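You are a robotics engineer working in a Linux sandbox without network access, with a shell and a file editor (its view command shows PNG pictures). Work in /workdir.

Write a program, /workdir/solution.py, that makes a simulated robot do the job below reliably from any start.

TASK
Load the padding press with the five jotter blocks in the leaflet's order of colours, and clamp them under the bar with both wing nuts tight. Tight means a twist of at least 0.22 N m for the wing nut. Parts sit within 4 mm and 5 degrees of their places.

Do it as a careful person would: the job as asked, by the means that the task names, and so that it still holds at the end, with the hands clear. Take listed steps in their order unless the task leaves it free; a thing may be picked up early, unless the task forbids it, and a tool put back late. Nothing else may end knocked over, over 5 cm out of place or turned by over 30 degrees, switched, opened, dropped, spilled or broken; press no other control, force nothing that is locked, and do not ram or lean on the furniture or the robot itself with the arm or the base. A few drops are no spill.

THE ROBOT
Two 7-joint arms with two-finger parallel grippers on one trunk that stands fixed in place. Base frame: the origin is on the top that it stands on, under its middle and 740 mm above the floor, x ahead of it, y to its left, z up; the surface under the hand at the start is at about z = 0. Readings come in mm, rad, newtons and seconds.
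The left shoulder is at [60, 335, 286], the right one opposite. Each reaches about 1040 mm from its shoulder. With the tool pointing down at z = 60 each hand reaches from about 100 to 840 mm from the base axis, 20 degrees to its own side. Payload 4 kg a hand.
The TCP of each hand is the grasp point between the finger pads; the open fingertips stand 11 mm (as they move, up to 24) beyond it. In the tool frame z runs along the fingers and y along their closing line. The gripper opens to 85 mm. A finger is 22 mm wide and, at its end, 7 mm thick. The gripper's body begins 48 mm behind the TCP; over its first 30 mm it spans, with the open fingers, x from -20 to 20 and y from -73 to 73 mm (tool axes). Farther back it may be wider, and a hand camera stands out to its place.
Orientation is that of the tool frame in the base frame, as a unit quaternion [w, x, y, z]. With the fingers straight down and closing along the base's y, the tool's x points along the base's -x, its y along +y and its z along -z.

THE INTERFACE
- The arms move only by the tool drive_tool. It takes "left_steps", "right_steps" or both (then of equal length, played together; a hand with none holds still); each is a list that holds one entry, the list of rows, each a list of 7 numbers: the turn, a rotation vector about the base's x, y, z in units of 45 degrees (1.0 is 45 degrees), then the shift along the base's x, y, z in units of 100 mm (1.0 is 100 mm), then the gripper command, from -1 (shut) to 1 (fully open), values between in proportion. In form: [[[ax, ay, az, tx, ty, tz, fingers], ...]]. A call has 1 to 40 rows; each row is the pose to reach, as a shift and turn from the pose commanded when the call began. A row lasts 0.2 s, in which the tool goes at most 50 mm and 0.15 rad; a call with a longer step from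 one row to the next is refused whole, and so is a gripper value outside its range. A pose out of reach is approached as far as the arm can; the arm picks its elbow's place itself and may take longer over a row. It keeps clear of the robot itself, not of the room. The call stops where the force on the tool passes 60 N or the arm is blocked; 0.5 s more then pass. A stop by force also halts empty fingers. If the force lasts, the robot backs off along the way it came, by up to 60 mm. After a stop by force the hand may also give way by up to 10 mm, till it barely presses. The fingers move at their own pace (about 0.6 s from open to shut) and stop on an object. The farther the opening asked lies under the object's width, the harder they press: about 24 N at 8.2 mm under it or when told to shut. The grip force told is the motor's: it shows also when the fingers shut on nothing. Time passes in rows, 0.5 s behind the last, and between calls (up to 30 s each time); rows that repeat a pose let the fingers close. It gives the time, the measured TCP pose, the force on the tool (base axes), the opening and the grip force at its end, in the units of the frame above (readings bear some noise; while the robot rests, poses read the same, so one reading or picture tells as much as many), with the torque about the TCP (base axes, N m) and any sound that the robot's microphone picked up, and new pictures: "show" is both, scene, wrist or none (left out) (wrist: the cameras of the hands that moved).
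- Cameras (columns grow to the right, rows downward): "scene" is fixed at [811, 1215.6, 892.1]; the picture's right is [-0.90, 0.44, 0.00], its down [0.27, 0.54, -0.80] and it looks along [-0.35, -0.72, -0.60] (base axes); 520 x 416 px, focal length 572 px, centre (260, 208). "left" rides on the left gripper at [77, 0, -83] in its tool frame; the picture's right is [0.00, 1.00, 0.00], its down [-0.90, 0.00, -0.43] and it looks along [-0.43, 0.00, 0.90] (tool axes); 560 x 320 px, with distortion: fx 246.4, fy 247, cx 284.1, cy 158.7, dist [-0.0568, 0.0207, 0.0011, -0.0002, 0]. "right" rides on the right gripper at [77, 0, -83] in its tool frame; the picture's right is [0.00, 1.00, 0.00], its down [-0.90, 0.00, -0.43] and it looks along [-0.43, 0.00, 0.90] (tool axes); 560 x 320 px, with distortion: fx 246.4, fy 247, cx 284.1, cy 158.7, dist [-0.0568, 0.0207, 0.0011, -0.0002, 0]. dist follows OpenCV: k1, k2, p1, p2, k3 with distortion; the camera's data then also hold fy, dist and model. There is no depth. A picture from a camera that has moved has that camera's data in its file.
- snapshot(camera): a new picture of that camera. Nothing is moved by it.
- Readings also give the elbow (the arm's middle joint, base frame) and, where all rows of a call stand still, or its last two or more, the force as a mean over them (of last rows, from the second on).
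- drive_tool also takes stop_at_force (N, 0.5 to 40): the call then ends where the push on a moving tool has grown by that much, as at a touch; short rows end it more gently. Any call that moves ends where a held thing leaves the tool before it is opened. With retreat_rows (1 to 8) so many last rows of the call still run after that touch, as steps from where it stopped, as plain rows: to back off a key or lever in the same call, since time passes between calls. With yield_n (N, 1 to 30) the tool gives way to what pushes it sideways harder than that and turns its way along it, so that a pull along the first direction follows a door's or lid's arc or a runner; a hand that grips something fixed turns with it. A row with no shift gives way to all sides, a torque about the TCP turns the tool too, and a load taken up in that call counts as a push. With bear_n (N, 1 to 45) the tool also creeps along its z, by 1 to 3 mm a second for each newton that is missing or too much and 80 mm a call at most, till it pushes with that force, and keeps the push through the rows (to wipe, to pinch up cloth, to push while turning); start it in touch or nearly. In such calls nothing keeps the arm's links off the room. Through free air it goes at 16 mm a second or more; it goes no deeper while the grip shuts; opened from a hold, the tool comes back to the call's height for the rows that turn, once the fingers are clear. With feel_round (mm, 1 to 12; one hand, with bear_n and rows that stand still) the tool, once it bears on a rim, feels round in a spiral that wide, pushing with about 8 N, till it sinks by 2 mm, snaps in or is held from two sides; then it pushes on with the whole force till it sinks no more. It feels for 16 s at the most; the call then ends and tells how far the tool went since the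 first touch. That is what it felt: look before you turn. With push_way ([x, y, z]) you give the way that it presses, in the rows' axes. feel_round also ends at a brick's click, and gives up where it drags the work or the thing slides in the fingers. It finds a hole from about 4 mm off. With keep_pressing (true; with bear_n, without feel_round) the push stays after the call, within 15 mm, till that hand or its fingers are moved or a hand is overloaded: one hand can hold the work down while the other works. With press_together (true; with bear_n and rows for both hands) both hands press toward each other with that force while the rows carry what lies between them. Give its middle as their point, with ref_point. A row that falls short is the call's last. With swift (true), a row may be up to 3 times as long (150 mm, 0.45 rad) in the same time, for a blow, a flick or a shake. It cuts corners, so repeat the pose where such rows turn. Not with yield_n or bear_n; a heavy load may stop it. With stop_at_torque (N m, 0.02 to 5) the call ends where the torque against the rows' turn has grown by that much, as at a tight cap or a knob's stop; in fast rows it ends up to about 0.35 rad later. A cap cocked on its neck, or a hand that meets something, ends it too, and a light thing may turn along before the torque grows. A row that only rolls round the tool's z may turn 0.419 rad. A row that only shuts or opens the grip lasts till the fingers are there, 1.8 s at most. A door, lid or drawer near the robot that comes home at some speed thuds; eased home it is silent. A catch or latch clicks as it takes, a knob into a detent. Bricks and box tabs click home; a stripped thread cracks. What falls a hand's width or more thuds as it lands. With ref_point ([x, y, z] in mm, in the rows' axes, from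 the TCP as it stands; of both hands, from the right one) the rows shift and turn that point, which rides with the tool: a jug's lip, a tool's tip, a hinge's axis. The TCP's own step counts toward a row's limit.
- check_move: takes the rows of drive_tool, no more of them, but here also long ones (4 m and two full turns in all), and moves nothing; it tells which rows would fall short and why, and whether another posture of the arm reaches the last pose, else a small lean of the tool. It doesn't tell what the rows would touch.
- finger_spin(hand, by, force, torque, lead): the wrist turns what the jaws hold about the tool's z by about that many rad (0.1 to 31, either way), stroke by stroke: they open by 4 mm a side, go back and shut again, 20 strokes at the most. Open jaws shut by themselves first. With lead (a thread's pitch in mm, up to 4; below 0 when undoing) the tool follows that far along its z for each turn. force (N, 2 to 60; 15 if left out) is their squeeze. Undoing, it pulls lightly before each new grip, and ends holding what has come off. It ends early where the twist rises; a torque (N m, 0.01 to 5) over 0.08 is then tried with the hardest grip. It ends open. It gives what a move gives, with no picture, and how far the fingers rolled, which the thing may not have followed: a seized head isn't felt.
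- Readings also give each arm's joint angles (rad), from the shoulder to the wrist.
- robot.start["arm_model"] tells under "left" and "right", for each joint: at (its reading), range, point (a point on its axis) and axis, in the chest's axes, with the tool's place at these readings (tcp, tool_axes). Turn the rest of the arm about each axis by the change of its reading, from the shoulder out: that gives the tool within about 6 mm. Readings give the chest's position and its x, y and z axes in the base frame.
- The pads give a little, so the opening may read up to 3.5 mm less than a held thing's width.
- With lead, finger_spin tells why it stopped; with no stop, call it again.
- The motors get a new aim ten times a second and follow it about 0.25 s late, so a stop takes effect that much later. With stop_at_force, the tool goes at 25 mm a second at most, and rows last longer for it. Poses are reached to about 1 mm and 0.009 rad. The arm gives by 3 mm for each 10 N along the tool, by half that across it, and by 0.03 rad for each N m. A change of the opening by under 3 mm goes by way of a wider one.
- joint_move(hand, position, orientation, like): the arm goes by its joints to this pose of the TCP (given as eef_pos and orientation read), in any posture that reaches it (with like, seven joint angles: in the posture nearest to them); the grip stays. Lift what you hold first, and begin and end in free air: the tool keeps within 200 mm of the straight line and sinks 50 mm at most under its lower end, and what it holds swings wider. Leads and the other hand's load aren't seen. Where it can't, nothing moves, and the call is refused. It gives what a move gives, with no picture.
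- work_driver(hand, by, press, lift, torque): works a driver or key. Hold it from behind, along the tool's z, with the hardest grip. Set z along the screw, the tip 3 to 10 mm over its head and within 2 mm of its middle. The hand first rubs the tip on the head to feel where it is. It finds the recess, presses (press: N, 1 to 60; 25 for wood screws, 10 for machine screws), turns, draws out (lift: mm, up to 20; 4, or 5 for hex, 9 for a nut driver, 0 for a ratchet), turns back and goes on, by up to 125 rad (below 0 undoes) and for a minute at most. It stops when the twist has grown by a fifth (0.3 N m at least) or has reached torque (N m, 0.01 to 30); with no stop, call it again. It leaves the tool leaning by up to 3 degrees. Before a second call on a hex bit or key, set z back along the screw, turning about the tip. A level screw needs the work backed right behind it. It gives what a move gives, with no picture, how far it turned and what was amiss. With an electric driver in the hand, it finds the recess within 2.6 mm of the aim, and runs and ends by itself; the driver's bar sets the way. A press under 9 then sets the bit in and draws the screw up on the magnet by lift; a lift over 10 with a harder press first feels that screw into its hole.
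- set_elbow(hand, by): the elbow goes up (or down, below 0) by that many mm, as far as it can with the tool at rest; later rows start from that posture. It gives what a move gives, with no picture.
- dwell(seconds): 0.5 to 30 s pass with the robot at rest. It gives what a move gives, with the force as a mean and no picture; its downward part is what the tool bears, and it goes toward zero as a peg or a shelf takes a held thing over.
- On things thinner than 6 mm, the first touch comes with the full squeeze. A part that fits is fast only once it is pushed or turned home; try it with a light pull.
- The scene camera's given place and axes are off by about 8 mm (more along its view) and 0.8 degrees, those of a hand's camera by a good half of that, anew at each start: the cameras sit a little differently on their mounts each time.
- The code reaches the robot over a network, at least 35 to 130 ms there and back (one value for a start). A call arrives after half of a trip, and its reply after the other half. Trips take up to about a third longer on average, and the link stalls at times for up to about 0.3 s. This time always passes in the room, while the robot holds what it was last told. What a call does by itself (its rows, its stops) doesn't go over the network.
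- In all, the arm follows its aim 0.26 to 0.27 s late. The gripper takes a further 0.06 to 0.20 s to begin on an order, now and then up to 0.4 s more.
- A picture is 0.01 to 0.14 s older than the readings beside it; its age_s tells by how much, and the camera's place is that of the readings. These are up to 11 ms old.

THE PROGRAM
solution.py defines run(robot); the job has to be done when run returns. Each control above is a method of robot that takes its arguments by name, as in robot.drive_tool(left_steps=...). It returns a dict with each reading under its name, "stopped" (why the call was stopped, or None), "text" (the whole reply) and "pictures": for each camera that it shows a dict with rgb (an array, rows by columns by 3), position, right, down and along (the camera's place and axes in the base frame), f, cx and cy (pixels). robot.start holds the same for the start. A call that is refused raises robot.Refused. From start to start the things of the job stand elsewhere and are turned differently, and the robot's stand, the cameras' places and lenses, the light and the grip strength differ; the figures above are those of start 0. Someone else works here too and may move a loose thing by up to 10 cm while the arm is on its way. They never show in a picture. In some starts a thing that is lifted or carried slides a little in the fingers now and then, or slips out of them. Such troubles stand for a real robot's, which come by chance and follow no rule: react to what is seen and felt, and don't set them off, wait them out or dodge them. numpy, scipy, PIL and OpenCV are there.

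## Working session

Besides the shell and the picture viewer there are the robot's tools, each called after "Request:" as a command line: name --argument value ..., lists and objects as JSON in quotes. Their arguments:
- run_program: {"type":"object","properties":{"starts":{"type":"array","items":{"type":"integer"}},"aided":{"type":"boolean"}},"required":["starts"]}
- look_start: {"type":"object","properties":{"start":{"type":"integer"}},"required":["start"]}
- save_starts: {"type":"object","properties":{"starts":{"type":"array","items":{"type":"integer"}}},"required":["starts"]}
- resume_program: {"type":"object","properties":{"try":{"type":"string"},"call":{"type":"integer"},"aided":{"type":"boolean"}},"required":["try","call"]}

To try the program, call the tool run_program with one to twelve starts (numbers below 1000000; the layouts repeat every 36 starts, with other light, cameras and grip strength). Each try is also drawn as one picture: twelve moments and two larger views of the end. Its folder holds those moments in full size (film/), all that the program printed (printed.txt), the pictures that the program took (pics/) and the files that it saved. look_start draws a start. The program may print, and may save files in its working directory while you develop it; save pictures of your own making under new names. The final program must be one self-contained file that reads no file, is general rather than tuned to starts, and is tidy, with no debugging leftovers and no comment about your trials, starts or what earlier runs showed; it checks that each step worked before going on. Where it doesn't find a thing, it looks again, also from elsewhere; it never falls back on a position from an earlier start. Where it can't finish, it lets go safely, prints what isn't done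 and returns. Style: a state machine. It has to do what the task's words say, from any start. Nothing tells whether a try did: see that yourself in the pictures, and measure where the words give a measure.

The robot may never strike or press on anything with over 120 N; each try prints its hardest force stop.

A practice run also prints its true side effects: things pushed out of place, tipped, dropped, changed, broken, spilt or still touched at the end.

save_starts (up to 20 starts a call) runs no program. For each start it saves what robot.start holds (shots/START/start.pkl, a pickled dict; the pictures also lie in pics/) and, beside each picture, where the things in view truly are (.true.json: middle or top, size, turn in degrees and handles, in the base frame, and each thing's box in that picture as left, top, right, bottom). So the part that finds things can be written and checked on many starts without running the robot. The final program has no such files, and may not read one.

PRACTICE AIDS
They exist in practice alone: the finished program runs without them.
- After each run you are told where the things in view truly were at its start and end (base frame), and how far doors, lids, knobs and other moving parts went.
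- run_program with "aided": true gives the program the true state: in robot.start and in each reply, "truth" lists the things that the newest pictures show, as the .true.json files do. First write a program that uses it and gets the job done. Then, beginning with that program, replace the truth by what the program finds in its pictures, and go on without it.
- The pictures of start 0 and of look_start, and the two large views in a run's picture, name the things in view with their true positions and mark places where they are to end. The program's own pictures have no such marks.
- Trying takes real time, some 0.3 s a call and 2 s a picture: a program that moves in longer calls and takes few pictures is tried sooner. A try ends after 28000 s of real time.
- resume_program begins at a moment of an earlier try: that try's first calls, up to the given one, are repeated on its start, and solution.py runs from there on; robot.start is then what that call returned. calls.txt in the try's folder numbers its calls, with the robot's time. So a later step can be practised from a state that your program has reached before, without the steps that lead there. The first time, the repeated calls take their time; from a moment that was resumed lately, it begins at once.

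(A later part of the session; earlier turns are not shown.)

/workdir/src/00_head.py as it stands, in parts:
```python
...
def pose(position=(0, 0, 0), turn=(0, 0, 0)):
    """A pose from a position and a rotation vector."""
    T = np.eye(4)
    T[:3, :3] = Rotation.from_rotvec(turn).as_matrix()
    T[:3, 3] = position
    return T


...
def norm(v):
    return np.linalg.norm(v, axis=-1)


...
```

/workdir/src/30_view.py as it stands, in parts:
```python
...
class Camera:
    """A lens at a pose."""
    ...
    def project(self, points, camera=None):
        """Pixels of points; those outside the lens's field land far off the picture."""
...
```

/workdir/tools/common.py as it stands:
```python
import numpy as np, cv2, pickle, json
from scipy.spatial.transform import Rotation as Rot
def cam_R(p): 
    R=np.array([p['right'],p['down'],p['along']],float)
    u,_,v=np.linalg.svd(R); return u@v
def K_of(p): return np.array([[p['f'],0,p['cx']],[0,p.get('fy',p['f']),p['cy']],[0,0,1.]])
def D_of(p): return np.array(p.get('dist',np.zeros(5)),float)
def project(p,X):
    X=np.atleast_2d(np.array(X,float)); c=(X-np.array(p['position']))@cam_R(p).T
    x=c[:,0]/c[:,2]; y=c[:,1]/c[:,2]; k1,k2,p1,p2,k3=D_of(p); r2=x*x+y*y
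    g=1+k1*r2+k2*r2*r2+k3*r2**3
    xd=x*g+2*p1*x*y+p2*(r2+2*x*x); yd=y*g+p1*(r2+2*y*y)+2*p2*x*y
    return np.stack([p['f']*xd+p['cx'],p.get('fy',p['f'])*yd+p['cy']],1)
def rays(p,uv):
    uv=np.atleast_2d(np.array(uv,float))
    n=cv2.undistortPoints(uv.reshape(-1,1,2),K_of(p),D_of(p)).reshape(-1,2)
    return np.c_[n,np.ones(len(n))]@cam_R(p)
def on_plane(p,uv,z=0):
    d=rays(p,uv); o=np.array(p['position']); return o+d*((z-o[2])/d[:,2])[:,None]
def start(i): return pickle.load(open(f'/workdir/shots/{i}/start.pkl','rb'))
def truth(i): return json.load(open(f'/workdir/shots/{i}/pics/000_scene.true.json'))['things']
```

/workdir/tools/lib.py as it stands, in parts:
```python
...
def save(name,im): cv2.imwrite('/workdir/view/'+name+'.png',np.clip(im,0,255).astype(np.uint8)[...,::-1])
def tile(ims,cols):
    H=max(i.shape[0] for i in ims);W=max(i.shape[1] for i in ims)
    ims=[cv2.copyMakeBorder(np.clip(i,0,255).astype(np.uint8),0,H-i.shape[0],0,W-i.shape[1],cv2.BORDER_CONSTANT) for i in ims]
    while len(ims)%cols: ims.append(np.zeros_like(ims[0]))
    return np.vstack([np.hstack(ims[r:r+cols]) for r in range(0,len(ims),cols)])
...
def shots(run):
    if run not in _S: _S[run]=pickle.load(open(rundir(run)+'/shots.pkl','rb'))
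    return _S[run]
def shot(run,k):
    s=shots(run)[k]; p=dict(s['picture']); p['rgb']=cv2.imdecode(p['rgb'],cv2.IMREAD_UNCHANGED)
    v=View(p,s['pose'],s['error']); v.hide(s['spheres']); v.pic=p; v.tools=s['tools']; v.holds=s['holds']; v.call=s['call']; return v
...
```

Request:
run_program --starts '[4,5,6,7,8,9,10,11,20,21,24,25]'

```text
start 4: the program ran to its end; ended at 1028 s after 508 calls; force stops 0; side effects: none; picture: runs/018_start4/film.png
truly, at the start (base frame, mm): jotter block middle [96.0, -118.0, 8.0], turned 17.0 degrees; jotter block middle [-112.0, 63.0, 8.0], turned -88.0 degrees; jotter block middle [363.0, 142.0, 8.0], turned 39.0 degrees; jotter block middle [253.0, -128.0, 8.0], turned 41.0 degrees; jotter block middle [380.0, -214.0, 8.0], turned -152.0 degrees; pressing bar middle [-188.0, 270.0, 9.0], turned -141.0 degrees; wing nut middle [93.0, 252.0, 11.0], turned -59.0 degrees; wing nut middle [-79.0, 198.0, 11.0], turned 84.0 degrees
truly, at the end (base frame, mm): jotter block middle [53.0, 124.0, 26.0], turned -45.0 degrees; jotter block middle [52.0, 125.0, 41.0], turned -44.0 degrees; jotter block middle [53.0, 125.0, 57.0], turned 135.0 degrees; jotter block middle [53.0, 125.0, 73.0], turned 136.0 degrees; jotter block middle [52.0, 124.0, 89.0], turned -44.0 degrees; pressing bar middle [52.0, 124.0, 106.0], turned 136.0 degrees; wing nut middle [110.0, 67.0, 126.0], turned 160.0 degrees; wing nut middle [-4.0, 180.0, 126.0], turned -25.0 degrees; leaflet middle [-167.0, -132.0, 133.0], turned 137.0 degrees
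The leaflet's order: blue, green, yellow, orange, pink
Setback: the blue block does not lie as it did a moment ago.
Done: the blocks are clamped under the bar, and both nuts resist 0.35 N m.
cpu 118 calls 508

start 5: the program ran to its end; ended at 629 s after 239 calls; force stops 0; side effects: none; picture: runs/018_start5/film.png
truly, at the start (base frame, mm): jotter block middle [461.0, 383.0, 8.0], turned -151.0 degrees; jotter block middle [153.0, -103.0, 8.0], turned 121.0 degrees; jotter block middle [369.0, 48.0, 8.0], turned 85.0 degrees; jotter block middle [662.0, 255.0, 8.0], turned 35.0 degrees; jotter block middle [442.0, 532.0, 8.0], turned -104.0 degrees; pressing bar middle [157.0, 262.0, 9.0], turned -124.0 degrees; wing nut middle [131.0, 71.0, 11.0], turned 29.0 degrees; wing nut middle [16.0, 109.0, 11.0], turned 41.0 degrees; leaflet middle [518.0, -42.0, 133.0], turned -135.0 degrees
truly, at the end (base frame, mm): jotter block middle [299.0, 195.0, 26.0], turned -135.0 degrees; jotter block middle [300.0, 194.0, 42.0], turned 44.0 degrees; jotter block middle [300.0, 195.0, 58.0], turned 45.0 degrees; jotter block middle [294.0, 202.0, 74.0], turned 42.0 degrees; jotter block middle [442.0, 532.0, 8.0], turned -104.0 degrees; pressing bar middle [157.0, 262.0, 9.0], turned -124.0 degrees; wing nut middle [131.0, 71.0, 11.0], turned 29.0 degrees; wing nut middle [16.0, 109.0, 11.0], turned 41.0 degrees; leaflet middle [518.0, -42.0, 133.0], turned -135.0 degrees
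The leaflet's order: blue, green, yellow, orange, pink
Setback: the orange block slipped out of the fingers.
Setback: the orange block is not to be found.
Setback: the orange block is not to be found.
Setback: the orange block is not to be found.
Setback: the orange block is not to be found.
Setback: the orange block is not to be found.
Not done: the orange block is not in its place; the pink block is not in its place; the bar is not in its place; the wing nut is not in its place; the wing nut is not in its place.
cpu 110 calls 239

start 6: the program ran to its end; ended at 1347 s after 608 calls; force stops 0; side effects: none; picture: runs/018_start6/film.png
truly, at the start (base frame, mm): jotter block middle [307.0, -45.0, 8.0], turned -134.0 degrees; jotter block middle [-100.0, 288.0, 8.0], turned 162.0 degrees; jotter block middle [298.0, 105.0, 8.0], turned -33.0 degrees; jotter block middle [159.0, -135.0, 8.0], turned 36.0 degrees; jotter block middle [359.0, -220.0, 8.0], turned -75.0 degrees; pressing bar middle [-275.0, 251.0, 9.0], turned 129.0 degrees; wing nut middle [7.0, 457.0, 11.0], turned -37.0 degrees; wing nut middle [149.0, 339.0, 11.0], turned -131.0 degrees
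truly, at the end (base frame, mm): jotter block middle [54.0, 125.0, 25.0], turned -45.0 degrees; jotter block middle [52.0, 125.0, 41.0], turned -45.0 degrees; jotter block middle [52.0, 125.0, 57.0], turned -45.0 degrees; jotter block middle [53.0, 124.0, 73.0], turned 135.0 degrees; jotter block middle [52.0, 124.0, 89.0], turned -45.0 degrees; pressing bar middle [51.0, 123.0, 106.0], turned 135.0 degrees; wing nut middle [-4.0, 180.0, 126.0], turned 75.0 degrees; wing nut middle [110.0, 67.0, 126.0], turned 5.0 degrees; leaflet middle [-191.0, -111.0, 133.0], turned 140.0 degrees
The leaflet's order: blue, green, yellow, orange, pink
Setback: the left camera's views of the press do not agree.
Setback: the left camera's views of the press do not agree.
Setback: the blue block does not lie as it did a moment ago.
Setback: the pink block slipped out of the fingers.
Setback: joint_move was refused: it found no way there; nothing moved.
Setback: the wing nut slipped out of the fingers.
Done: the blocks are clamped under the bar, and both nuts resist 0.35 N m.
cpu 187 calls 608

start 7: the program ran to its end; ended at 920 s after 437 calls; force stops 0; side effects: none; picture: runs/018_start7/film.png
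truly, at the start (base frame, mm): jotter block middle [412.0, 177.0, 8.0], turned 55.0 degrees; jotter block middle [32.0, 110.0, 8.0], turned 136.0 degrees; jotter block middle [376.0, 342.0, 8.0], turned 155.0 degrees; jotter block middle [604.0, 264.0, 8.0], turned 146.0 degrees; jotter block middle [418.0, 533.0, 8.0], turned 95.0 degrees; pressing bar middle [130.0, -126.0, 9.0], turned 122.0 degrees; wing nut middle [221.0, 270.0, 11.0], turned -107.0 degrees; wing nut middle [-133.0, -67.0, 11.0], turned -170.0 degrees; leaflet middle [495.0, -46.0, 133.0], turned -148.0 degrees
truly, at the end (base frame, mm): jotter block middle [228.0, 125.0, 26.0], turned 45.0 degrees; jotter block middle [228.0, 125.0, 41.0], turned 45.0 degrees; jotter block middle [229.0, 125.0, 57.0], turned 45.0 degrees; jotter block middle [230.0, 124.0, 73.0], turned 45.0 degrees; jotter block middle [230.0, 125.0, 89.0], turned 45.0 degrees; pressing bar middle [230.0, 125.0, 106.0], turned -135.0 degrees; wing nut middle [173.0, 67.0, 126.0], turned -29.0 degrees; wing nut middle [286.0, 180.0, 126.0], turned 43.0 degrees; leaflet middle [495.0, -46.0, 133.0], turned -148.0 degrees
The leaflet's order: blue, green, yellow, orange, pink
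Setback: the yellow block does not lie as it did a moment ago.
Done: the blocks are clamped under the bar, and both nuts resist 0.35 N m.
cpu 90 calls 437

start 8: the program ran to its end; ended at 988 s after 475 calls; force stops 0; side effects: none; picture: runs/018_start8/film.png
truly, at the start (base frame, mm): jotter block middle [351.0, 116.0, 8.0], turned -118.0 degrees; jotter block middle [109.0, -72.0, 8.0], turned -91.0 degrees; jotter block middle [35.0, 213.0, 8.0], turned -100.0 degrees; jotter block middle [387.0, 288.0, 8.0], turned -75.0 degrees; jotter block middle [290.0, 423.0, 8.0], turned -106.0 degrees; pressing bar middle [378.0, -321.0, 9.0], turned -121.0 degrees; wing nut middle [125.0, -180.0, 11.0], turned 18.0 degrees; wing nut middle [182.0, -322.0, 11.0], turned -140.0 degrees; leaflet middle [562.0, 90.0, 133.0], turned -88.0 degrees; paint brush middle [655.0, 450.0, 8.0], turned -78.0 degrees
truly, at the end (base frame, mm): jotter block middle [224.0, 1.0, 25.0], turned -90.0 degrees; jotter block middle [224.0, -1.0, 41.0], turned 89.0 degrees; jotter block middle [224.0, 1.0, 57.0], turned 90.0 degrees; jotter block middle [223.0, -1.0, 73.0], turned -90.0 degrees; jotter block middle [223.0, 0.0, 89.0], turned -89.0 degrees; pressing bar middle [224.0, 1.0, 106.0], turned -90.0 degrees; wing nut middle [225.0, -80.0, 127.0], turned 68.0 degrees; wing nut middle [225.0, 80.0, 126.0], turned 9.0 degrees; leaflet middle [562.0, 90.0, 133.0], turned -88.0 degrees
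The leaflet's order: blue, green, yellow, orange, pink
Setback: the orange block does not lie as it did a moment ago.
Done: the blocks are clamped under the bar, and both nuts resist 0.35 N m.
cpu 99 calls 475

start 9: the program ran to its end; ended at 864 s after 325 calls; force stops 0; side effects: none; picture: runs/018_start9/film.png
truly, at the start (base frame, mm): jotter block middle [97.0, 94.0, 8.0], turned -171.0 degrees; jotter block middle [76.0, -462.0, 8.0], turned 173.0 degrees; jotter block middle [16.0, -128.0, 8.0], turned 129.0 degrees; jotter block middle [323.0, 278.0, 8.0], turned 80.0 degrees; jotter block middle [315.0, -3.0, 8.0], turned 61.0 degrees; pressing bar middle [140.0, -623.0, 9.0], turned -163.0 degrees; wing nut middle [337.0, -264.0, 11.0], turned -93.0 degrees; wing nut middle [248.0, -425.0, 11.0], turned -165.0 degrees; leaflet middle [539.0, -121.0, 133.0], turned -76.0 degrees
truly, at the end (base frame, mm): jotter block middle [224.0, -200.0, 26.0], turned -90.0 degrees; jotter block middle [224.0, -200.0, 42.0], turned -90.0 degrees; jotter block middle [225.0, -201.0, 58.0], turned -90.0 degrees; jotter block middle [205.0, -203.0, 74.0], turned 93.0 degrees; jotter block middle [315.0, -3.0, 8.0], turned 61.0 degrees; pressing bar middle [140.0, -623.0, 9.0], turned -163.0 degrees; wing nut middle [337.0, -264.0, 11.0], turned -93.0 degrees; wing nut middle [248.0, -425.0, 11.0], turned -165.0 degrees; leaflet middle [539.0, -121.0, 133.0], turned -76.0 degrees
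The leaflet's order: blue, green, yellow, orange, pink
Setback: the yellow block slipped out of the fingers.
Setback: the orange block slipped out of the fingers.
Setback: the orange block is not to be found.
Setback: no grasp reaches the orange block.
Setback: the orange block is not to be found.
Setback: the orange block is not to be found.
Setback: the orange block is not to be found.
Setback: the orange block is not to be found.
Not done: the orange block is not in its place; the pink block is not in its place; the bar is not in its place; the wing nut is not in its place; the wing nut is not in its place.
cpu 149 calls 325

start 10: the program ran to its end; ended at 978 s after 479 calls; force stops 0; side effects: none; picture: runs/018_start10/film.png
truly, at the start (base frame, mm): jotter block middle [405.0, 412.0, 8.0], turned 174.0 degrees; jotter block middle [151.0, -73.0, 8.0], turned -4.0 degrees; jotter block middle [243.0, 469.0, 8.0], turned -143.0 degrees; jotter block middle [458.0, 563.0, 8.0], turned 137.0 degrees; jotter block middle [178.0, 598.0, 8.0], turned 92.0 degrees; pressing bar middle [338.0, 39.0, 9.0], turned 59.0 degrees; wing nut middle [121.0, 46.0, 11.0], turned 48.0 degrees; wing nut middle [314.0, -154.0, 11.0], turned 35.0 degrees; leaflet middle [592.0, 148.0, 133.0], turned -91.0 degrees
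truly, at the end (base frame, mm): jotter block middle [274.0, 249.0, 25.0], turned 90.0 degrees; jotter block middle [274.0, 251.0, 41.0], turned 90.0 degrees; jotter block middle [275.0, 249.0, 57.0], turned 90.0 degrees; jotter block middle [274.0, 250.0, 73.0], turned 90.0 degrees; jotter block middle [275.0, 249.0, 89.0], turned 90.0 degrees; pressing bar middle [274.0, 250.0, 106.0], turned 90.0 degrees; wing nut middle [275.0, 170.0, 126.0], turned 145.0 degrees; wing nut middle [275.0, 330.0, 126.0], turned -162.0 degrees; leaflet middle [592.0, 148.0, 133.0], turned -91.0 degrees
The leaflet's order: blue, green, yellow, orange, pink
Setback: the blue block does not lie as it did a moment ago.
Setback: the pink block slipped out of the fingers.
Setback: the wing nut slipped out of the fingers.
Done: the blocks are clamped under the bar, and both nuts resist 0.35 N m.
cpu 97 calls 479

start 11: the program ran to its end; ended at 1109 s after 544 calls; force stops 0; side effects: none; picture: runs/018_start11/film.png
truly, at the start (base frame, mm): jotter block middle [518.0, 288.0, 8.0], turned -61.0 degrees; jotter block middle [109.0, 111.0, 8.0], turned -47.0 degrees; jotter block middle [327.0, 567.0, 8.0], turned -121.0 degrees; jotter block middle [517.0, 554.0, 8.0], turned -153.0 degrees; jotter block middle [443.0, 167.0, 8.0], turned 33.0 degrees; pressing bar middle [286.0, 12.0, 9.0], turned 38.0 degrees; wing nut middle [105.0, -30.0, 11.0], turned -83.0 degrees; wing nut middle [-13.0, 86.0, 11.0], turned -27.0 degrees; leaflet middle [470.0, -79.0, 133.0], turned -143.0 degrees
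truly, at the end (base frame, mm): jotter block middle [300.0, 195.0, 26.0], turned -135.0 degrees; jotter block middle [298.0, 195.0, 41.0], turned -135.0 degrees; jotter block middle [302.0, 194.0, 57.0], turned -135.0 degrees; jotter block middle [299.0, 194.0, 73.0], turned -135.0 degrees; jotter block middle [301.0, 195.0, 89.0], turned 45.0 degrees; pressing bar middle [300.0, 196.0, 106.0], turned 45.0 degrees; wing nut middle [244.0, 138.0, 126.0], turned 10.0 degrees; wing nut middle [357.0, 251.0, 126.0], turned -140.0 degrees; leaflet middle [470.0, -79.0, 133.0], turned -143.0 degrees
The leaflet's order: blue, green, yellow, orange, pink
Setback: the left camera's views of the press do not agree.
Setback: the green block slipped out of the fingers.
Setback: the green block slipped out of the fingers.
Setback: the green block slipped out of the fingers.
Setback: the fingers do not get down beside the yellow block.
Setback: the yellow block slipped out of the fingers.
Setback: the yellow block does not lie as it did a moment ago.
Done: the blocks are clamped under the bar, and both nuts resist 0.35 N m.
cpu 129 calls 544

start 20: the program ran to its end; ended at 920 s after 465 calls; force stops 0; side effects: none; picture: runs/018_start20/film.png
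truly, at the start (base frame, mm): jotter block middle [379.0, 332.0, 8.0], turned 3.0 degrees; jotter block middle [207.0, 428.0, 8.0], turned 50.0 degrees; jotter block middle [472.0, 435.0, 8.0], turned -11.0 degrees; jotter block middle [334.0, 222.0, 8.0], turned -90.0 degrees; pressing bar middle [347.0, -268.0, 9.0], turned -105.0 degrees; leaflet middle [559.0, 48.0, 133.0], turned -77.0 degrees; paint brush middle [655.0, 550.0, 8.0], turned -78.0 degrees
truly, at the end (base frame, mm): jotter block middle [224.0, 100.0, 26.0], turned -90.0 degrees; jotter block middle [223.0, 101.0, 41.0], turned 89.0 degrees; jotter block middle [224.0, 100.0, 57.0], turned 90.0 degrees; jotter block middle [224.0, 101.0, 73.0], turned -90.0 degrees; jotter block middle [224.0, 100.0, 89.0], turned -90.0 degrees; pressing bar middle [224.0, 101.0, 106.0], turned -90.0 degrees; wing nut middle [225.0, 180.0, 126.0], turned -134.0 degrees; wing nut middle [225.0, 20.0, 126.0], turned 43.0 degrees; leaflet middle [559.0, 48.0, 133.0], turned -77.0 degrees
The leaflet's order: blue, green, yellow, orange, pink
Setback: the wing nut does not lie as it did a moment ago.
Setback: the wing nut is not where it was seen.
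Done: the blocks are clamped under the bar, and both nuts resist 0.35 N m.
cpu 78 calls 465

start 21: the program ran to its end; ended at 1135 s after 486 calls; force stops 0; side effects: none; picture: runs/018_start21/film.png
truly, at the start (base frame, mm): jotter block middle [399.0, 193.0, 8.0], turned 131.0 degrees; jotter block middle [101.0, -208.0, 8.0], turned -77.0 degrees; jotter block middle [168.0, 82.0, 8.0], turned -83.0 degrees; jotter block middle [285.0, 51.0, 8.0], turned -124.0 degrees; jotter block middle [251.0, 234.0, 8.0], turned -172.0 degrees; pressing bar middle [74.0, -532.0, 9.0], turned -103.0 degrees; wing nut middle [320.0, -530.0, 11.0], turned 18.0 degrees; wing nut middle [246.0, -373.0, 11.0], turned 171.0 degrees; leaflet middle [559.0, -160.0, 133.0], turned -74.0 degrees; paint brush middle [655.0, 250.0, 8.0], turned -78.0 degrees
truly, at the end (base frame, mm): jotter block middle [225.0, -201.0, 26.0], turned 90.0 degrees; jotter block middle [225.0, -200.0, 42.0], turned 90.0 degrees; jotter block middle [224.0, -201.0, 58.0], turned -90.0 degrees; jotter block middle [224.0, -201.0, 74.0], turned -90.0 degrees; jotter block middle [225.0, -200.0, 90.0], turned -90.0 degrees; pressing bar middle [225.0, -199.0, 107.0], turned 90.0 degrees; wing nut middle [225.0, -120.0, 128.0], turned -92.0 degrees; wing nut middle [323.0, -226.0, 8.0], turned 28.0 degrees; leaflet middle [559.0, -160.0, 133.0], turned -74.0 degrees
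The leaflet's order: blue, green, yellow, orange, pink
Setback: the green block slipped out of the fingers.
Setback: the green block slipped out of the fingers.
Setback: the orange block slipped out of the fingers.
Setback: the wing nut slipped out of the fingers.
Setback: the wing nut is not to be found.
Setback: the wing nut is not where it was seen.
Setback: the wing nut is not to be found.
Setback: the wing nut is not to be found.
Setback: the wing nut is not to be found.
Another viewpoint is tried, as joint_move was refused: it found no way there; nothing moved.
Setback: the wing nut is not to be found.
Not done: the wing nut is not in its place; a wing nut is not tight.
cpu 198 calls 486

start 24: the program ran to its end; ended at 906 s after 437 calls; force stops 0; side effects: none; picture: runs/018_start24/film.png
truly, at the start (base frame, mm): jotter block middle [428.0, 104.0, 8.0], turned 109.0 degrees; jotter block middle [272.0, -147.0, 8.0], turned 73.0 degrees; jotter block middle [148.0, 135.0, 8.0], turned 90.0 degrees; jotter block middle [430.0, 315.0, 8.0], turned 175.0 degrees; jotter block middle [275.0, 344.0, 8.0], turned -151.0 degrees; pressing bar middle [168.0, -202.0, 9.0], turned -86.0 degrees; wing nut middle [374.0, -193.0, 11.0], turned 53.0 degrees; wing nut middle [268.0, -250.0, 11.0], turned 62.0 degrees; leaflet middle [624.0, 198.0, 133.0], turned -85.0 degrees; paint brush middle [705.0, 600.0, 8.0], turned -78.0 degrees
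truly, at the end (base frame, mm): jotter block middle [274.0, 150.0, 25.0], turned -90.0 degrees; jotter block middle [274.0, 150.0, 41.0], turned 90.0 degrees; jotter block middle [273.0, 150.0, 57.0], turned 90.0 degrees; jotter block middle [273.0, 150.0, 73.0], turned 90.0 degrees; jotter block middle [272.0, 149.0, 89.0], turned -89.0 degrees; pressing bar middle [274.0, 149.0, 106.0], turned -90.0 degrees; wing nut middle [275.0, 230.0, 126.0], turned 167.0 degrees; wing nut middle [275.0, 70.0, 126.0], turned 74.0 degrees; leaflet middle [624.0, 198.0, 133.0], turned -85.0 degrees
The leaflet's order: blue, green, yellow, orange, pink
Setback: the yellow block does not lie as it did a moment ago.
Setback: the wing nut slipped out of the fingers.
Done: the blocks are clamped under the bar, and both nuts resist 0.35 N m.
cpu 79 calls 437

start 25: the program ran to its end; ended at 1139 s after 535 calls; force stops 0; side effects: none; picture: runs/018_start25/film.png
truly, at the start (base frame, mm): jotter block middle [371.0, -56.0, 8.0], turned -17.0 degrees; jotter block middle [99.0, 204.0, 8.0], turned 96.0 degrees; jotter block middle [518.0, 144.0, 8.0], turned 34.0 degrees; jotter block middle [618.0, -7.0, 8.0], turned 89.0 degrees; jotter block middle [527.0, 285.0, 8.0], turned 120.0 degrees; pressing bar middle [10.0, -120.0, 9.0], turned -172.0 degrees; wing nut middle [83.0, 105.0, 11.0], turned -119.0 degrees; wing nut middle [-61.0, 74.0, 11.0], turned -31.0 degrees; leaflet middle [364.0, -270.0, 133.0], turned -176.0 degrees
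truly, at the end (base frame, mm): jotter block middle [300.0, 74.0, 26.0], turned 0.0 degrees; jotter block middle [300.0, 75.0, 41.0], turned 0.0 degrees; jotter block middle [300.0, 75.0, 57.0], turned 0.0 degrees; jotter block middle [300.0, 74.0, 73.0], turned -180.0 degrees; jotter block middle [300.0, 75.0, 89.0], turned 0.0 degrees; pressing bar middle [300.0, 74.0, 106.0], turned -180.0 degrees; wing nut middle [380.0, 75.0, 126.0], turned -140.0 degrees; wing nut middle [220.0, 75.0, 126.0], turned 91.0 degrees; leaflet middle [364.0, -270.0, 133.0], turned -176.0 degrees; glue bottle middle [-220.0, -355.0, 88.0], turned -180.0 degrees
The leaflet's order: blue, green, yellow, orange, pink
Setback: the left camera's views of the press do not agree.
Setback: the pink block slipped out of the fingers.
Setback: the pink block slipped out of the fingers.
Setback: the pink block does not lie as it did a moment ago.
Setback: the right arm finds no way.
Setback: the wing nut does not lie as it did a moment ago.
Done: the blocks are clamped under the bar, and both nuts resist 0.35 N m.
cpu 174 calls 535
```

```bash
cd /workdir; for d in runs/018_start*; do awk -v d=${d##*_} '/^== /{st=$2} /^  #[0-9]+ [0-9]/{p2=p1; p1=$0} /slipped/{split(p2,a," "); split(p1,b," "); s=p1; sub(/F \[.*w /,"w ",s); sub(/stopped.*left the tool/,"LEFT",s); q=p2; sub(/F \[.*w /,"w ",q); sub(/.*\[/,"[",q); print d, st, $3,$4, "|", substr(q,1,32), "|", substr(s,1,90)}' $d/log.txt; done; grep -h 'in hand' runs/018_start*/log.txt | awk '{x=$3; sub(/\[/,"",x); if (x*x>4 || $5*$5>4 || $8*$8>9) print}' | head -40
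```

```text
start10 seat_slab pink block | [178.  597.  131.5] w 55.1    |   #147 267.2 joint l [302.6 441.1 187. ] w 0.0 off 0.10 LEFT heard: thud
start10 start_nut wing nut | [ 314.5 -154.4  134.7] w 17.9    |   #207 381.0 joint l [314.   89.7 193.8] w 0.0 off 0.96 LEFT heard: thud
start11 pick green block | [113.  105.9  24.9] w 55.3    |   #70 170.8 drive r [105.  118.1 118.6] w 7 (right hand): the held thing left the tool 
start11 pick green block | [113.4 103.   23.9] w 55.0    |   #84 198.7 drive r [108.4 110.6 101.9] w 7 (right hand): the held thing left the tool 
start11 seat_slab green block | [100.8 115.  131.5] w 55.3    |   #100 226.1 joint r [ 99.7 114.9 292.7] w 0.0 off 0.01 LEFT heard: thud
start11 pick yellow block | [327.3 565.9  21.4] w 54.8    |   #147 319.3 drive l [325.7 565.3 132.2] w 7 (left hand): the held thing left the tool 
start21 put_down green block | [  98.  -197.7  132. ] w 51.1    |   #71 192.5 joint l [  98.  -197.6  130.9] w 0.1 off 0.92 LEFT 
start21 put_down green block | [  94.1 -185.3  131.7] w 55.5    |   #85 220.1 joint l [  65.1 -146.3  118.6] w 0.2 off 1.55 LEFT heard: thud
start21 seat_slab orange block | [284.6  50.5 292.8] w 55.2 off 0 |   #142 321.3 joint l [281.6 -57.8 255.1] w 0.0 off 0.55 LEFT heard: thud
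start21 start_nut wing nut | [ 386.7 -350.9  136.3] w 18.1    |   #261 545.4 joint r [ 320.4 -193.8  170.9] w 0.0 off 1.61 LEFT heard: thud
start24 start_nut wing nut | [237.3 634.7 445.4] w 52.1 off 0 |   #279 557.3 joint r [385.8  30.8 162.8] w 0.1 off 0.02  heard: thud
start25 pick pink block | [526.9 285.3  21.6] w 54.9    |   #156 323.8 drive l [527.7 285.8 132. ] w 7 (left hand): the held thing left the tool 
start25 pick pink block | [528.6 285.5  22. ] w 55.5    |   #171 347.9 drive l [528.4 286.  131.7] w 7 (left hand): the held thing left the tool 
start5 seat_slab orange block | [661.8 255.9 133. ] w 55.4    |   #114 241.2 joint l [299.2 194.5 242.3] w 0.0 off 0.12 LEFT 
start6 seat_slab pink block | [ 360.7 -220.6  132.6] w 55.1    |   #200 420.2 joint r [283.6  -4.2 181.8] w 44.0 off 0.02  heard: thud
start6 start_nut wing nut | [-235.8  185.2  135.1] w 18.1    |   #391 858.6 joint r [-365.9   58.1  283.5] w 0.1 off 0.57 LEFT heard: thud
start9 seat_slab yellow block | [  16.  -127.5  132.2] w 55.4    |   #136 348.1 joint l [ 131.8 -183.9  153.7] w 0.0 off 0.18 LEFT heard: thud
start9 seat_slab orange block | [ 223.9 -199.2  125. ] w 54.9    |   #181 432.1 drive l [ 226.4 -199.2  106. ] w 14 (left hand): the force on the tool change
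in hand [0.2 0.0 -6.0 | 0.0 -0.0 -0.0] 1.00 69
in hand [-0.4 0.0 -6.8 | 0.0 -0.1 -0.0] 1.00 70
in hand [0.2 0.0 -6.3 | 0.0 -0.2 0.0] 1.00 70
in hand [-0.7 0.0 -6.2 | -0.0 -0.1 0.0] 0.90 62
in hand [2.8 -0.0 0.0 | 0.0 -0.0 0.0] 0.23 0.18
in hand [2.2 0.0 0.0 | -0.0 -0.0 0.0] 0.23 0.36
in hand [-0.3 -0.0 -4.0 | 0.0 4.1 -0.0] 0.94 45
in hand [-0.6 -0.0 -3.0 | -0.0 3.3 -0.0] 0.96 49
in hand [3.2 0.0 -0.8 | 0.0 0.0 -0.0] 0.76 67
in hand [-0.1 0.0 -5.7 | -0.0 0.1 0.0] 0.97 64
in hand [0.5 0.0 -5.6 | 0.0 0.6 -0.0] 1.00 66
in hand [1.6 0.0 -5.6 | -0.0 -0.2 -0.0] 0.99 67
in hand [-0.3 -0.0 -2.4 | 0.0 1.5 -0.0] 0.95 40
in hand [0.5 0.0 -7.2 | -0.0 -0.8 0.0] 1.00 71
```

```bash
cd /workdir && cat > /tmp/a.py <<'E'
import sys; sys.path.insert(0,'/workdir/tools')
from lib import *
run='018_start21'; P=np.array([323,-226,8.]); out=[]
for k,s in enumerate(shots(run)):
    if s['call']<262 or s['picture']['f']>400: continue
    c=Camera(s['picture'],s['pose']); u=c.project(P[None])[0]; d=norm(c.eye-P)
    if 25<u[0]<535 and 25<u[1]<250 and (P-c.eye)@c.pose[:3,2]>0: out.append((d,k,u))
ims=[]
for d,k,u in sorted(out,key=first)[:12]:
    v=shot(run,k); r=int(9000/d); x,y=u.astype(int); im=cv2.getRectSubPix(v.pic['rgb'],(2*r,2*r),(float(x),float(y))); ims.append(cv2.resize(im,(220,220),interpolation=cv2.INTER_CUBIC)); print(k,int(d),(v.eye-P).round(),end='; ')
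save('a',tile(ims,4))
E
python3 /tmp/a.py; sed -n '/#170 /,/#184 /p' runs/018_start9/log.txt | cut -c1-260
```

```text
88 224 [ 66.  40. 211.]; 112 264 [ 24. -33. 262.]; 101 267 [ 28. -46. 262.]; 96 267 [ 29. -47. 262.]; 115 276 [ 54.  71. 261.]; 109 276 [ 24.  87. 261.]; 111 276 [ 23.  87. 262.]; 84 277 [-90. -20. 261.]; 90 277 [ 55.  74. 262.]; 77 281 [ 60.  84. 262.]; 75 284 [ 56.  98. 261.]; 103 304 [149. -46. 262.];   #170 415.8 drive l [323.2 279.9  20.6] F [0.2 0.3 0.3] M [-0.03 -0.06  0.01] w 54.9   
  #171 417.8 drive l [323.7 277.7 133.5] F [ 0.9 -0.1 -1.5] M [ 0.01 -0.02  0.03] w 54.9   
== seat_slab  call 171  t 418 orange block
  #172 420.8 joint l [380.4  42.3 184.9] F [-0.2  0.6 -0.6] M [0.02 0.04 0.03] w 54.9 off 0.03  
  #173 423.3 joint l [ 224.3 -198.9  240.8] F [ 0.6  0.6 -1.1] M [-0.02  0.01  0.02] w 54.9 off 0.05  
  #174 424.6 joint l [ 224.  -198.5  170.2] F [ 0.  -0.4 -0.5] M [ 0.02 -0.03  0.04] w 54.9 off 0.02  
  #175 picture 46
in hand [0.5 0.0 -7.2 | -0.0 -0.8 0.0] 1.00 71
  #176 426.0 drive l [ 223.7 -199.1  128.6] F [-0.3  0.  -0.8] M [0.   0.01 0.  ] w 54.9   
  #177 picture 47
in hand [0.0 0.0 -0.1 | 0.0 -0.1 -0.0] 1.00 71
  #178 427.0 drive l [ 224.5 -198.4  124.6] F [ 0.1 -0.3 -1.7] M [-0.01 -0.03 -0.04] w 54.9   
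  #179 427.7 drive l [ 224.4 -198.3  124.4] F [-0.3  0.3 -0.8] M [ 0.   -0.01 -0.03] w 54.9   
  #180 428.5 drive l [ 223.9 -199.2  125. ] F [-0.3 -0.3 -0.9] M [-0.02  0.03  0.02] w 54.9   
  #181 432.1 drive l [ 226.4 -199.2  106. ] F [0.9 0.7 3.9] M [ 0.09 -0.05 -0.02] w 18.3  stopped in row 14 (left hand): the force on the tool changed by as much as was asked 
SETBACK the orange block slipped out of the fingers
== back_off  call 181  t 432 orange block
  #182 433.7 drive l [ 226.4 -199.   106.1] F [ 0.1 -0.6  0.6] M [ 0.02  0.01 -0.01] w 52.0   
  #183 436.3 drive l [ 225.  -198.9  213.3] F [0.2 0.3 0. ] M [-0.02  0.04  0.02] w 52.0   
== take_stock  call 183  t 436 orange block
== search  call 183  t 436 orange block
  #184 picture 48
```

View /workdir/view/a.png

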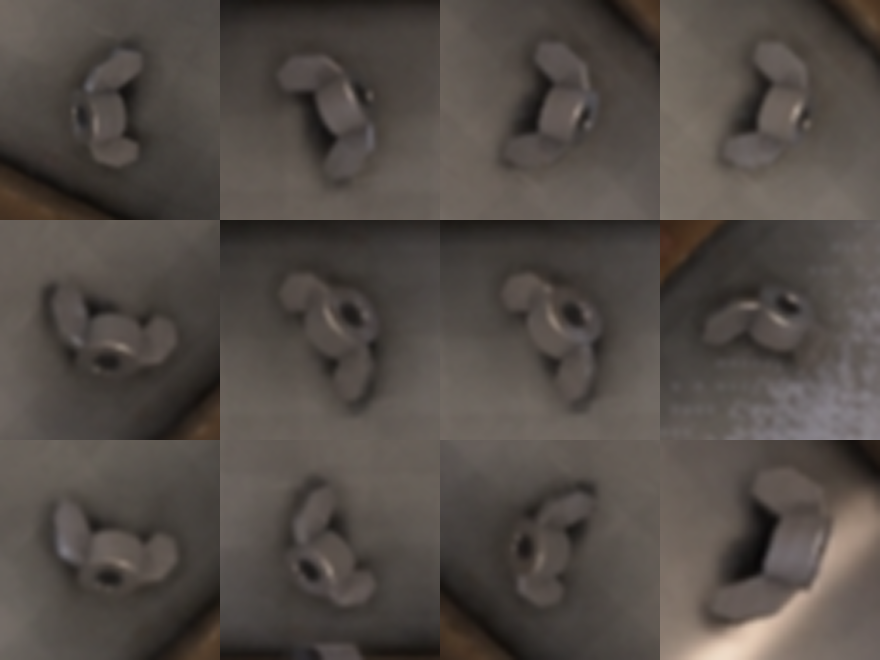

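```bash
cd /workdir && sed -n '1,/^class View/p' src/30_view.py; cat src/35_fit.py src/42_slab.py; sed -n '255,263p' runs/018_start21/calls.txt | cut -c1-200
```

```text
# ---------------------------------------------------------------- pictures

# Hue range in degrees and least saturation, once the bench is balanced to grey.
COLOURS = {"blue": (190, 222, 0.27), "green": (88, 150, 0.2), "yellow": (44.5, 80, 0.2),
           "orange": (23, 44.5, 0.27), "pink": (280, 350, 0.16),
           "tan": (24.5, 44.5, 0.27), "brown": (5, 24, 0.27)}
# The hues of the leaflet's drawings, against its paper.
PRINTED_HUES = {"blue": 207, "green": 112, "yellow": 50, "orange": 23, "pink": 338}


class Camera:
    """A lens at a pose."""

    def __init__(self, lens, T):
        self.size = np.array(lens["rgb"].shape[1::-1])
        self.focal = np.array([lens["f"], lens.get("fy", lens["f"])], float)
        self.centre = np.array([lens["cx"], lens["cy"]], float)
        self.dist = np.array(lens.get("dist", np.zeros(5)), float)
        self.pose = T
        self.hidden = np.zeros(lens["rgb"].shape[:2], np.uint8)

    @property
    def eye(self):
        return self.pose[:3, 3]

    def project(self, points, camera=None):
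        """Pixels of points; those outside the lens's field land far off the picture."""
        camera = self.pose if camera is None else camera
        local = (np.asarray(points, float) - camera[:3, 3]) @ camera[:3, :3]
        depth = np.maximum(local[..., 2], 1e-3)
        x, y = np.clip(local[..., 0] / depth, -9, 9), np.clip(local[..., 1] / depth, -9, 9)
        r2 = np.minimum(x * x + y * y, 3.0)
        k1, k2, p1, p2, k3 = self.dist
        radial = 1 + r2 * (k1 + r2 * (k2 + r2 * k3))
        bent = np.stack([x * radial + 2 * p1 * x * y + p2 * (r2 + 2 * x * x),
                         y * radial + 2 * p2 * x * y + p1 * (r2 + 2 * y * y)], -1)
        return bent * self.focal + self.centre

    def rays(self, uv):
        K = np.array([[self.focal[0], 0, self.centre[0]], [0, self.focal[1], self.centre[1]], [0, 0, 1]])
        xy = cv2.undistortPoints(np.asarray(uv, float).reshape(-1, 1, 2), K, self.dist)[:, 0]
        return np.c_[xy, np.ones(len(xy))] @ self.pose[:3, :3].T

    def on_level(self, uv, z):
        """Where the pixels' rays meet a level plane."""
        rays = self.rays(uv)
        return self.eye + rays * ((z - self.eye[2]) / np.minimum(rays[:, 2], -1e-3))[:, None]

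    def hide(self, spheres):
        """Mark the pixels that some spheres cover."""
        ways = spheres[:, :3] - self.eye
        ahead = ways @ self.pose[:3, 2] > 1.2 * spheres[:, 3]
        ways, radii = ways[ahead], spheres[ahead, 3]
        a = unit(np.cross(ways, self.pose[:3, 0]))
        b = unit(np.cross(ways, a))
        ring = np.exp(1j * np.linspace(0, 2 * np.pi, 10, endpoint=False))[:, None]
        rims = (ways + self.eye)[:, None] + 1.1 * radii[:, None, None] * (ring.real * a[:, None] + ring.imag * b[:, None])
        for outline in self.project(rims):
            cv2.fillConvexPoly(self.hidden, outline.round().astype(np.int32), 1)

    def without(self, solids):
        """This camera with the pixels that some solids cover left out."""
        other = copy.copy(self)
        other.hidden = self.hidden.copy()
        for T, box in solids:
            points = apply(T, np.vstack([box.corners(), box.edges(12.0)[:, 0]]))
            points = points[unit(points - self.eye) @ self.pose[:3, 2] > 0.4]
            if len(points) > 2:
                cv2.fillConvexPoly(other.hidden, cv2.convexHull(self.project(points).round().astype(np.int32)), 1)
        return other

    def shows(self, uv, border=1):
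        """Which pixels are in the picture and not covered by the robot."""
        inside = ((uv > border) & (uv < self.size - 1 - border)).all(-1)
        at = np.where(inside[..., None], uv + 0.5, 0).astype(int)
        return inside & (self.hidden[at[..., 1], at[..., 0]] == 0)

    def sees(self, points, solids=(), border=1):
        """Which points are in the picture with nothing in front of them."""
        seen = self.shows(self.project(points), border)
        for T, box in solids:
            eye = apply(inverse(T), self.eye)
            seen &= box.entry(eye, apply(inverse(T), points) - eye) > 0.99
        return seen


def told_pose(picture):
    axes = np.array([picture["right"], picture["down"], picture["along"]], float).T
    return pose(picture["position"], Rotation.from_matrix(axes).as_rotvec())


def read(image, uv):
    """Interpolated values of an image at pixels."""
    at = np.asarray(uv, np.float32).reshape(-1, 2)
    rows = np.resize(at, (len(at) // 1000 + 1, 1000, 2))
    values = cv2.remap(image, rows, None, cv2.INTER_LINEAR, borderMode=cv2.BORDER_REPLICATE)
    return values.reshape((-1,) + image.shape[2:])[:len(at)].reshape(uv.shape[:-1] + image.shape[2:])


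class View(Camera):


# ---------------------------------------------------------------- fitting shapes to edges

ROUGH, FINE = (14, 14, 10, 7, 5), (3, 2, 2)


def edge_marks(view, T, box, reach, solids):
    """Where a picture shows a box's edges, within reach pixels of where they are expected.

    A long reach goes by the outline of the box's colour, a short one by any sharp step.
    Gives the edge points, the ways across them in the picture, the places along those, and weights.
    """
    points, along, first, second = box.edges(4.0).transpose(1, 0, 2)
    to_eye = unit(apply(inverse(T), view.eye) - points)
    a, b = (to_eye * first).sum(1), (to_eye * second).sum(1)
    rough = reach > max(FINE)
    if rough:
        keep = (a * b < 0) & (box.distance(points + second) > 0.5)
    else:
        keep = (np.maximum(a, b) > 0.05) & (points[:, 2] > box.low[2])
    keep &= view.sees(apply(T, points + 0.3 * (first + second)), solids, 3)
    points, along, outward = points[keep], along[keep], (first + second)[keep]
    uv = view.project(apply(T, points))
    tangent = view.project(apply(T, points + along)) - uv
    weight, tangent = np.minimum(norm(tangent), 1.0), unit(tangent)
    across = tangent[:, ::-1] * (1, -1)
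    across *= np.sign(((view.project(apply(T, points + outward)) - uv) * across).sum(1))[:, None]
    if not len(points):
        return points, across, weight, weight
    steps = np.linspace(-reach - 1, reach + 1, 45)
    strip = uv[:, None, None] + steps[:, None, None] * across[:, None, None] + [[-1.5], [0], [1.5]] * tangent[:, None, None]
    if rough:
        profile = read(view.patch(box.colour), strip).mean(2)
        strength = np.maximum(profile[:, :-4] - profile[:, 4:], 0) * 2 * view.shows(strip[:, 4:, 1])
    else:
        profile = read(view.tones, strip).mean(2)
        strength = norm(profile[:, :-8] - profile[:, 8:]) / 20
    steps = steps[(45 - strength.shape[1]) // 2:][:strength.shape[1]]
    peak = (strength * np.exp(-0.5 * (steps / reach) ** 2)).argmax(1)
    height = strength[np.arange(len(peak)), peak]
    crest = np.maximum(strength - height[:, None] / 2, 0) * (np.abs(steps - steps[peak, None]) < 1.3)
    place = (uv * across).sum(1) + crest @ steps / (crest.sum(1) + 1e-9)
    found = (height > 0.25) & (peak > 0) & (peak < len(steps) - 1)
    return points, across, place, weight * np.minimum(height, 1) * found + 1e-9


def fit(views, boxes, T, spread, solids=(), reaches=ROUGH + FINE, mount_spread=np.zeros(6)):
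    """Move a shape from pose T until its edges lie on those in the views.

    The spreads tell how far off the pose and the cameras' common mount may be, in their own axes.
    Gives the pose, the change of the mount, and the share and the number of edge points that agree.
    """
    spread, x = np.r_[spread, mount_spread], np.zeros(12)
    free, cameras = np.flatnonzero(spread), [view.pose for view in views]

    def poses(x):
        change = x * spread
        return T @ pose(change[:3], change[3:6]), pose(change[6:9], change[9:])

    def misses(x):
        thing, mount = poses(x)
        return np.concatenate([(view.project(apply(thing, points), camera @ mount) * across).sum(1) - place
                               for view, camera, (points, across, place, _) in zip(views, cameras, marks)])

    for reach in reaches:
        thing = poses(x)[0]
        hiding = list(solids) + [(thing, box) for box in boxes]
        marks = [[np.concatenate(part) for part in zip(*[edge_marks(view, thing, box, reach, hiding)
                                                         for box in boxes if box.colour])] for view in views]
        trust, miss = np.concatenate([mark[3] for mark in marks]), misses(x)
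        J = np.array([(misses(x + 1e-3 * np.eye(12)[k]) - miss) / 1e-3 for k in free]).T
        step = np.zeros(len(free))
        for scale in reach * np.geomspace(1, 0.25, 8):
            weight = trust / (scale ** 2 + (miss + J @ step) ** 2) / 4
            step = np.linalg.solve(J.T @ (J * weight[:, None]) + np.eye(len(free)), -J.T @ (weight * miss) - x[free])
        x[free] += step
        for view, camera in zip(views, cameras):
            view.pose = camera @ poses(x)[1]
    agree = (np.abs(misses(x)) < 1.0) & (trust > 0.05)
    return *poses(x), agree.sum() / max(len(agree), 1), agree.sum()


# ---------------------------------------------------------------- finding the loose parts

def shows_colour(view, T, box, unseen=0.0):
    """The share of a slab's top that has its colour in a view."""
    uv = view.project(apply(T, grid(*[np.linspace(6 - half, half - 6, 7) for half in box.half[:2]], [box.high[2]])))
    shown = view.shows(uv)
    return read(view.patch(box.colour), uv)[shown].mean() if shown.mean() > 0.25 + 0.5 * unseen else unseen


def find_slab(view, box, solids):
    """The pose of a block or the bar on the bench and how well it matches, or None and 0."""
    view, (a, b), top = view.without(solids), box.half[:2], box.high[2]
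    inside = grid(np.linspace(-a + 7, a - 7, 7), (-b + 6, 0, b - 6), [top])
    beside = grid(np.linspace(-a, a, 6), (-b - 14, b + 14), [top / 2])
    beyond = grid((-a - 14, a + 14), (-b + 8, 0, b - 8), [top / 2])
    layers = [(points, lambda view: view.patch(box.colour), weight)
              for points, weight in ((inside, 1), (beside, -0.8), (beyond, -0.8))]
    best = (None, 0.0)
    for seed, length, width, _ in view.blobs(box.colour, top, 40):
        if length < a or width < b * 0.7 or norm(seed[:2, 3]) > 1100:
            continue
        poses = grid(*[(-30, -15, 0, 15, 30)] * 2, np.radians(range(0, 180, 15))) + (*seed[:2, 3], 0)
        T, score = best_match([view], layers, poses, (12, 12, 0.2))
        if score > 0.45:
            T, _, share, count = fit([view], [box], T, (15, 15, 0, 0, 0, 0.2), solids, (7, 5) + FINE)
            whole = view.sees(apply(T, inside)).mean()
            if share > 0.5 and score * whole > best[1]:
                best = (T, score * whole)
    return best
255 529.1 s drive_tool
256 529.2 s snapshot
257 530.2 s drive_tool
258 532.2 s drive_tool
259 533.2 s drive_tool
260 535.3 s drive_tool
261 545.4 s joint_move
262 546.6 s drive_tool
263 549.2 s drive_tool
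```

```bash
cd /workdir && cat > tools/closest.py <<'E'
import sys; sys.path.insert(0,'/workdir/tools')
from lib import *
def closest(run,P,after,n=4,size=110,px=260,before=1e9):
    P=np.array(P,float); out=[]
    for k,s in enumerate(shots(run)):
        if not after<=s['call']<before or s['picture']['f']>400: continue
        c=Camera(s['picture'],s['pose']); u=c.project(P[None])[0]; d=norm(c.eye-P)
        if 45<u[0]<515 and 45<u[1]<230 and (P-c.eye)@c.pose[:3,2]>0: out.append((d,k,u))
    ims=[]; ks=[]
    for d,k,u in sorted(out,key=first)[:n]:
        v=shot(run,k); r=int(246*size/d); im=cv2.getRectSubPix(v.pic['rgb'],(2*r,2*r),(float(u[0]),float(u[1]))); ims.append(cv2.resize(im,(px,px),interpolation=cv2.INTER_CUBIC)); ks.append(k)
    return ims,ks
if __name__=='__main__':
    a,ka=closest('018_start5',(294,202,74),114); b,kb=closest('018_start9',(205,-203,74),182); print(ka,kb); save('a',tile(a+b,4))
E
python3 tools/closest.py
```

```text
[34, 71, 76, 53] [49, 63, 97, 60]
```

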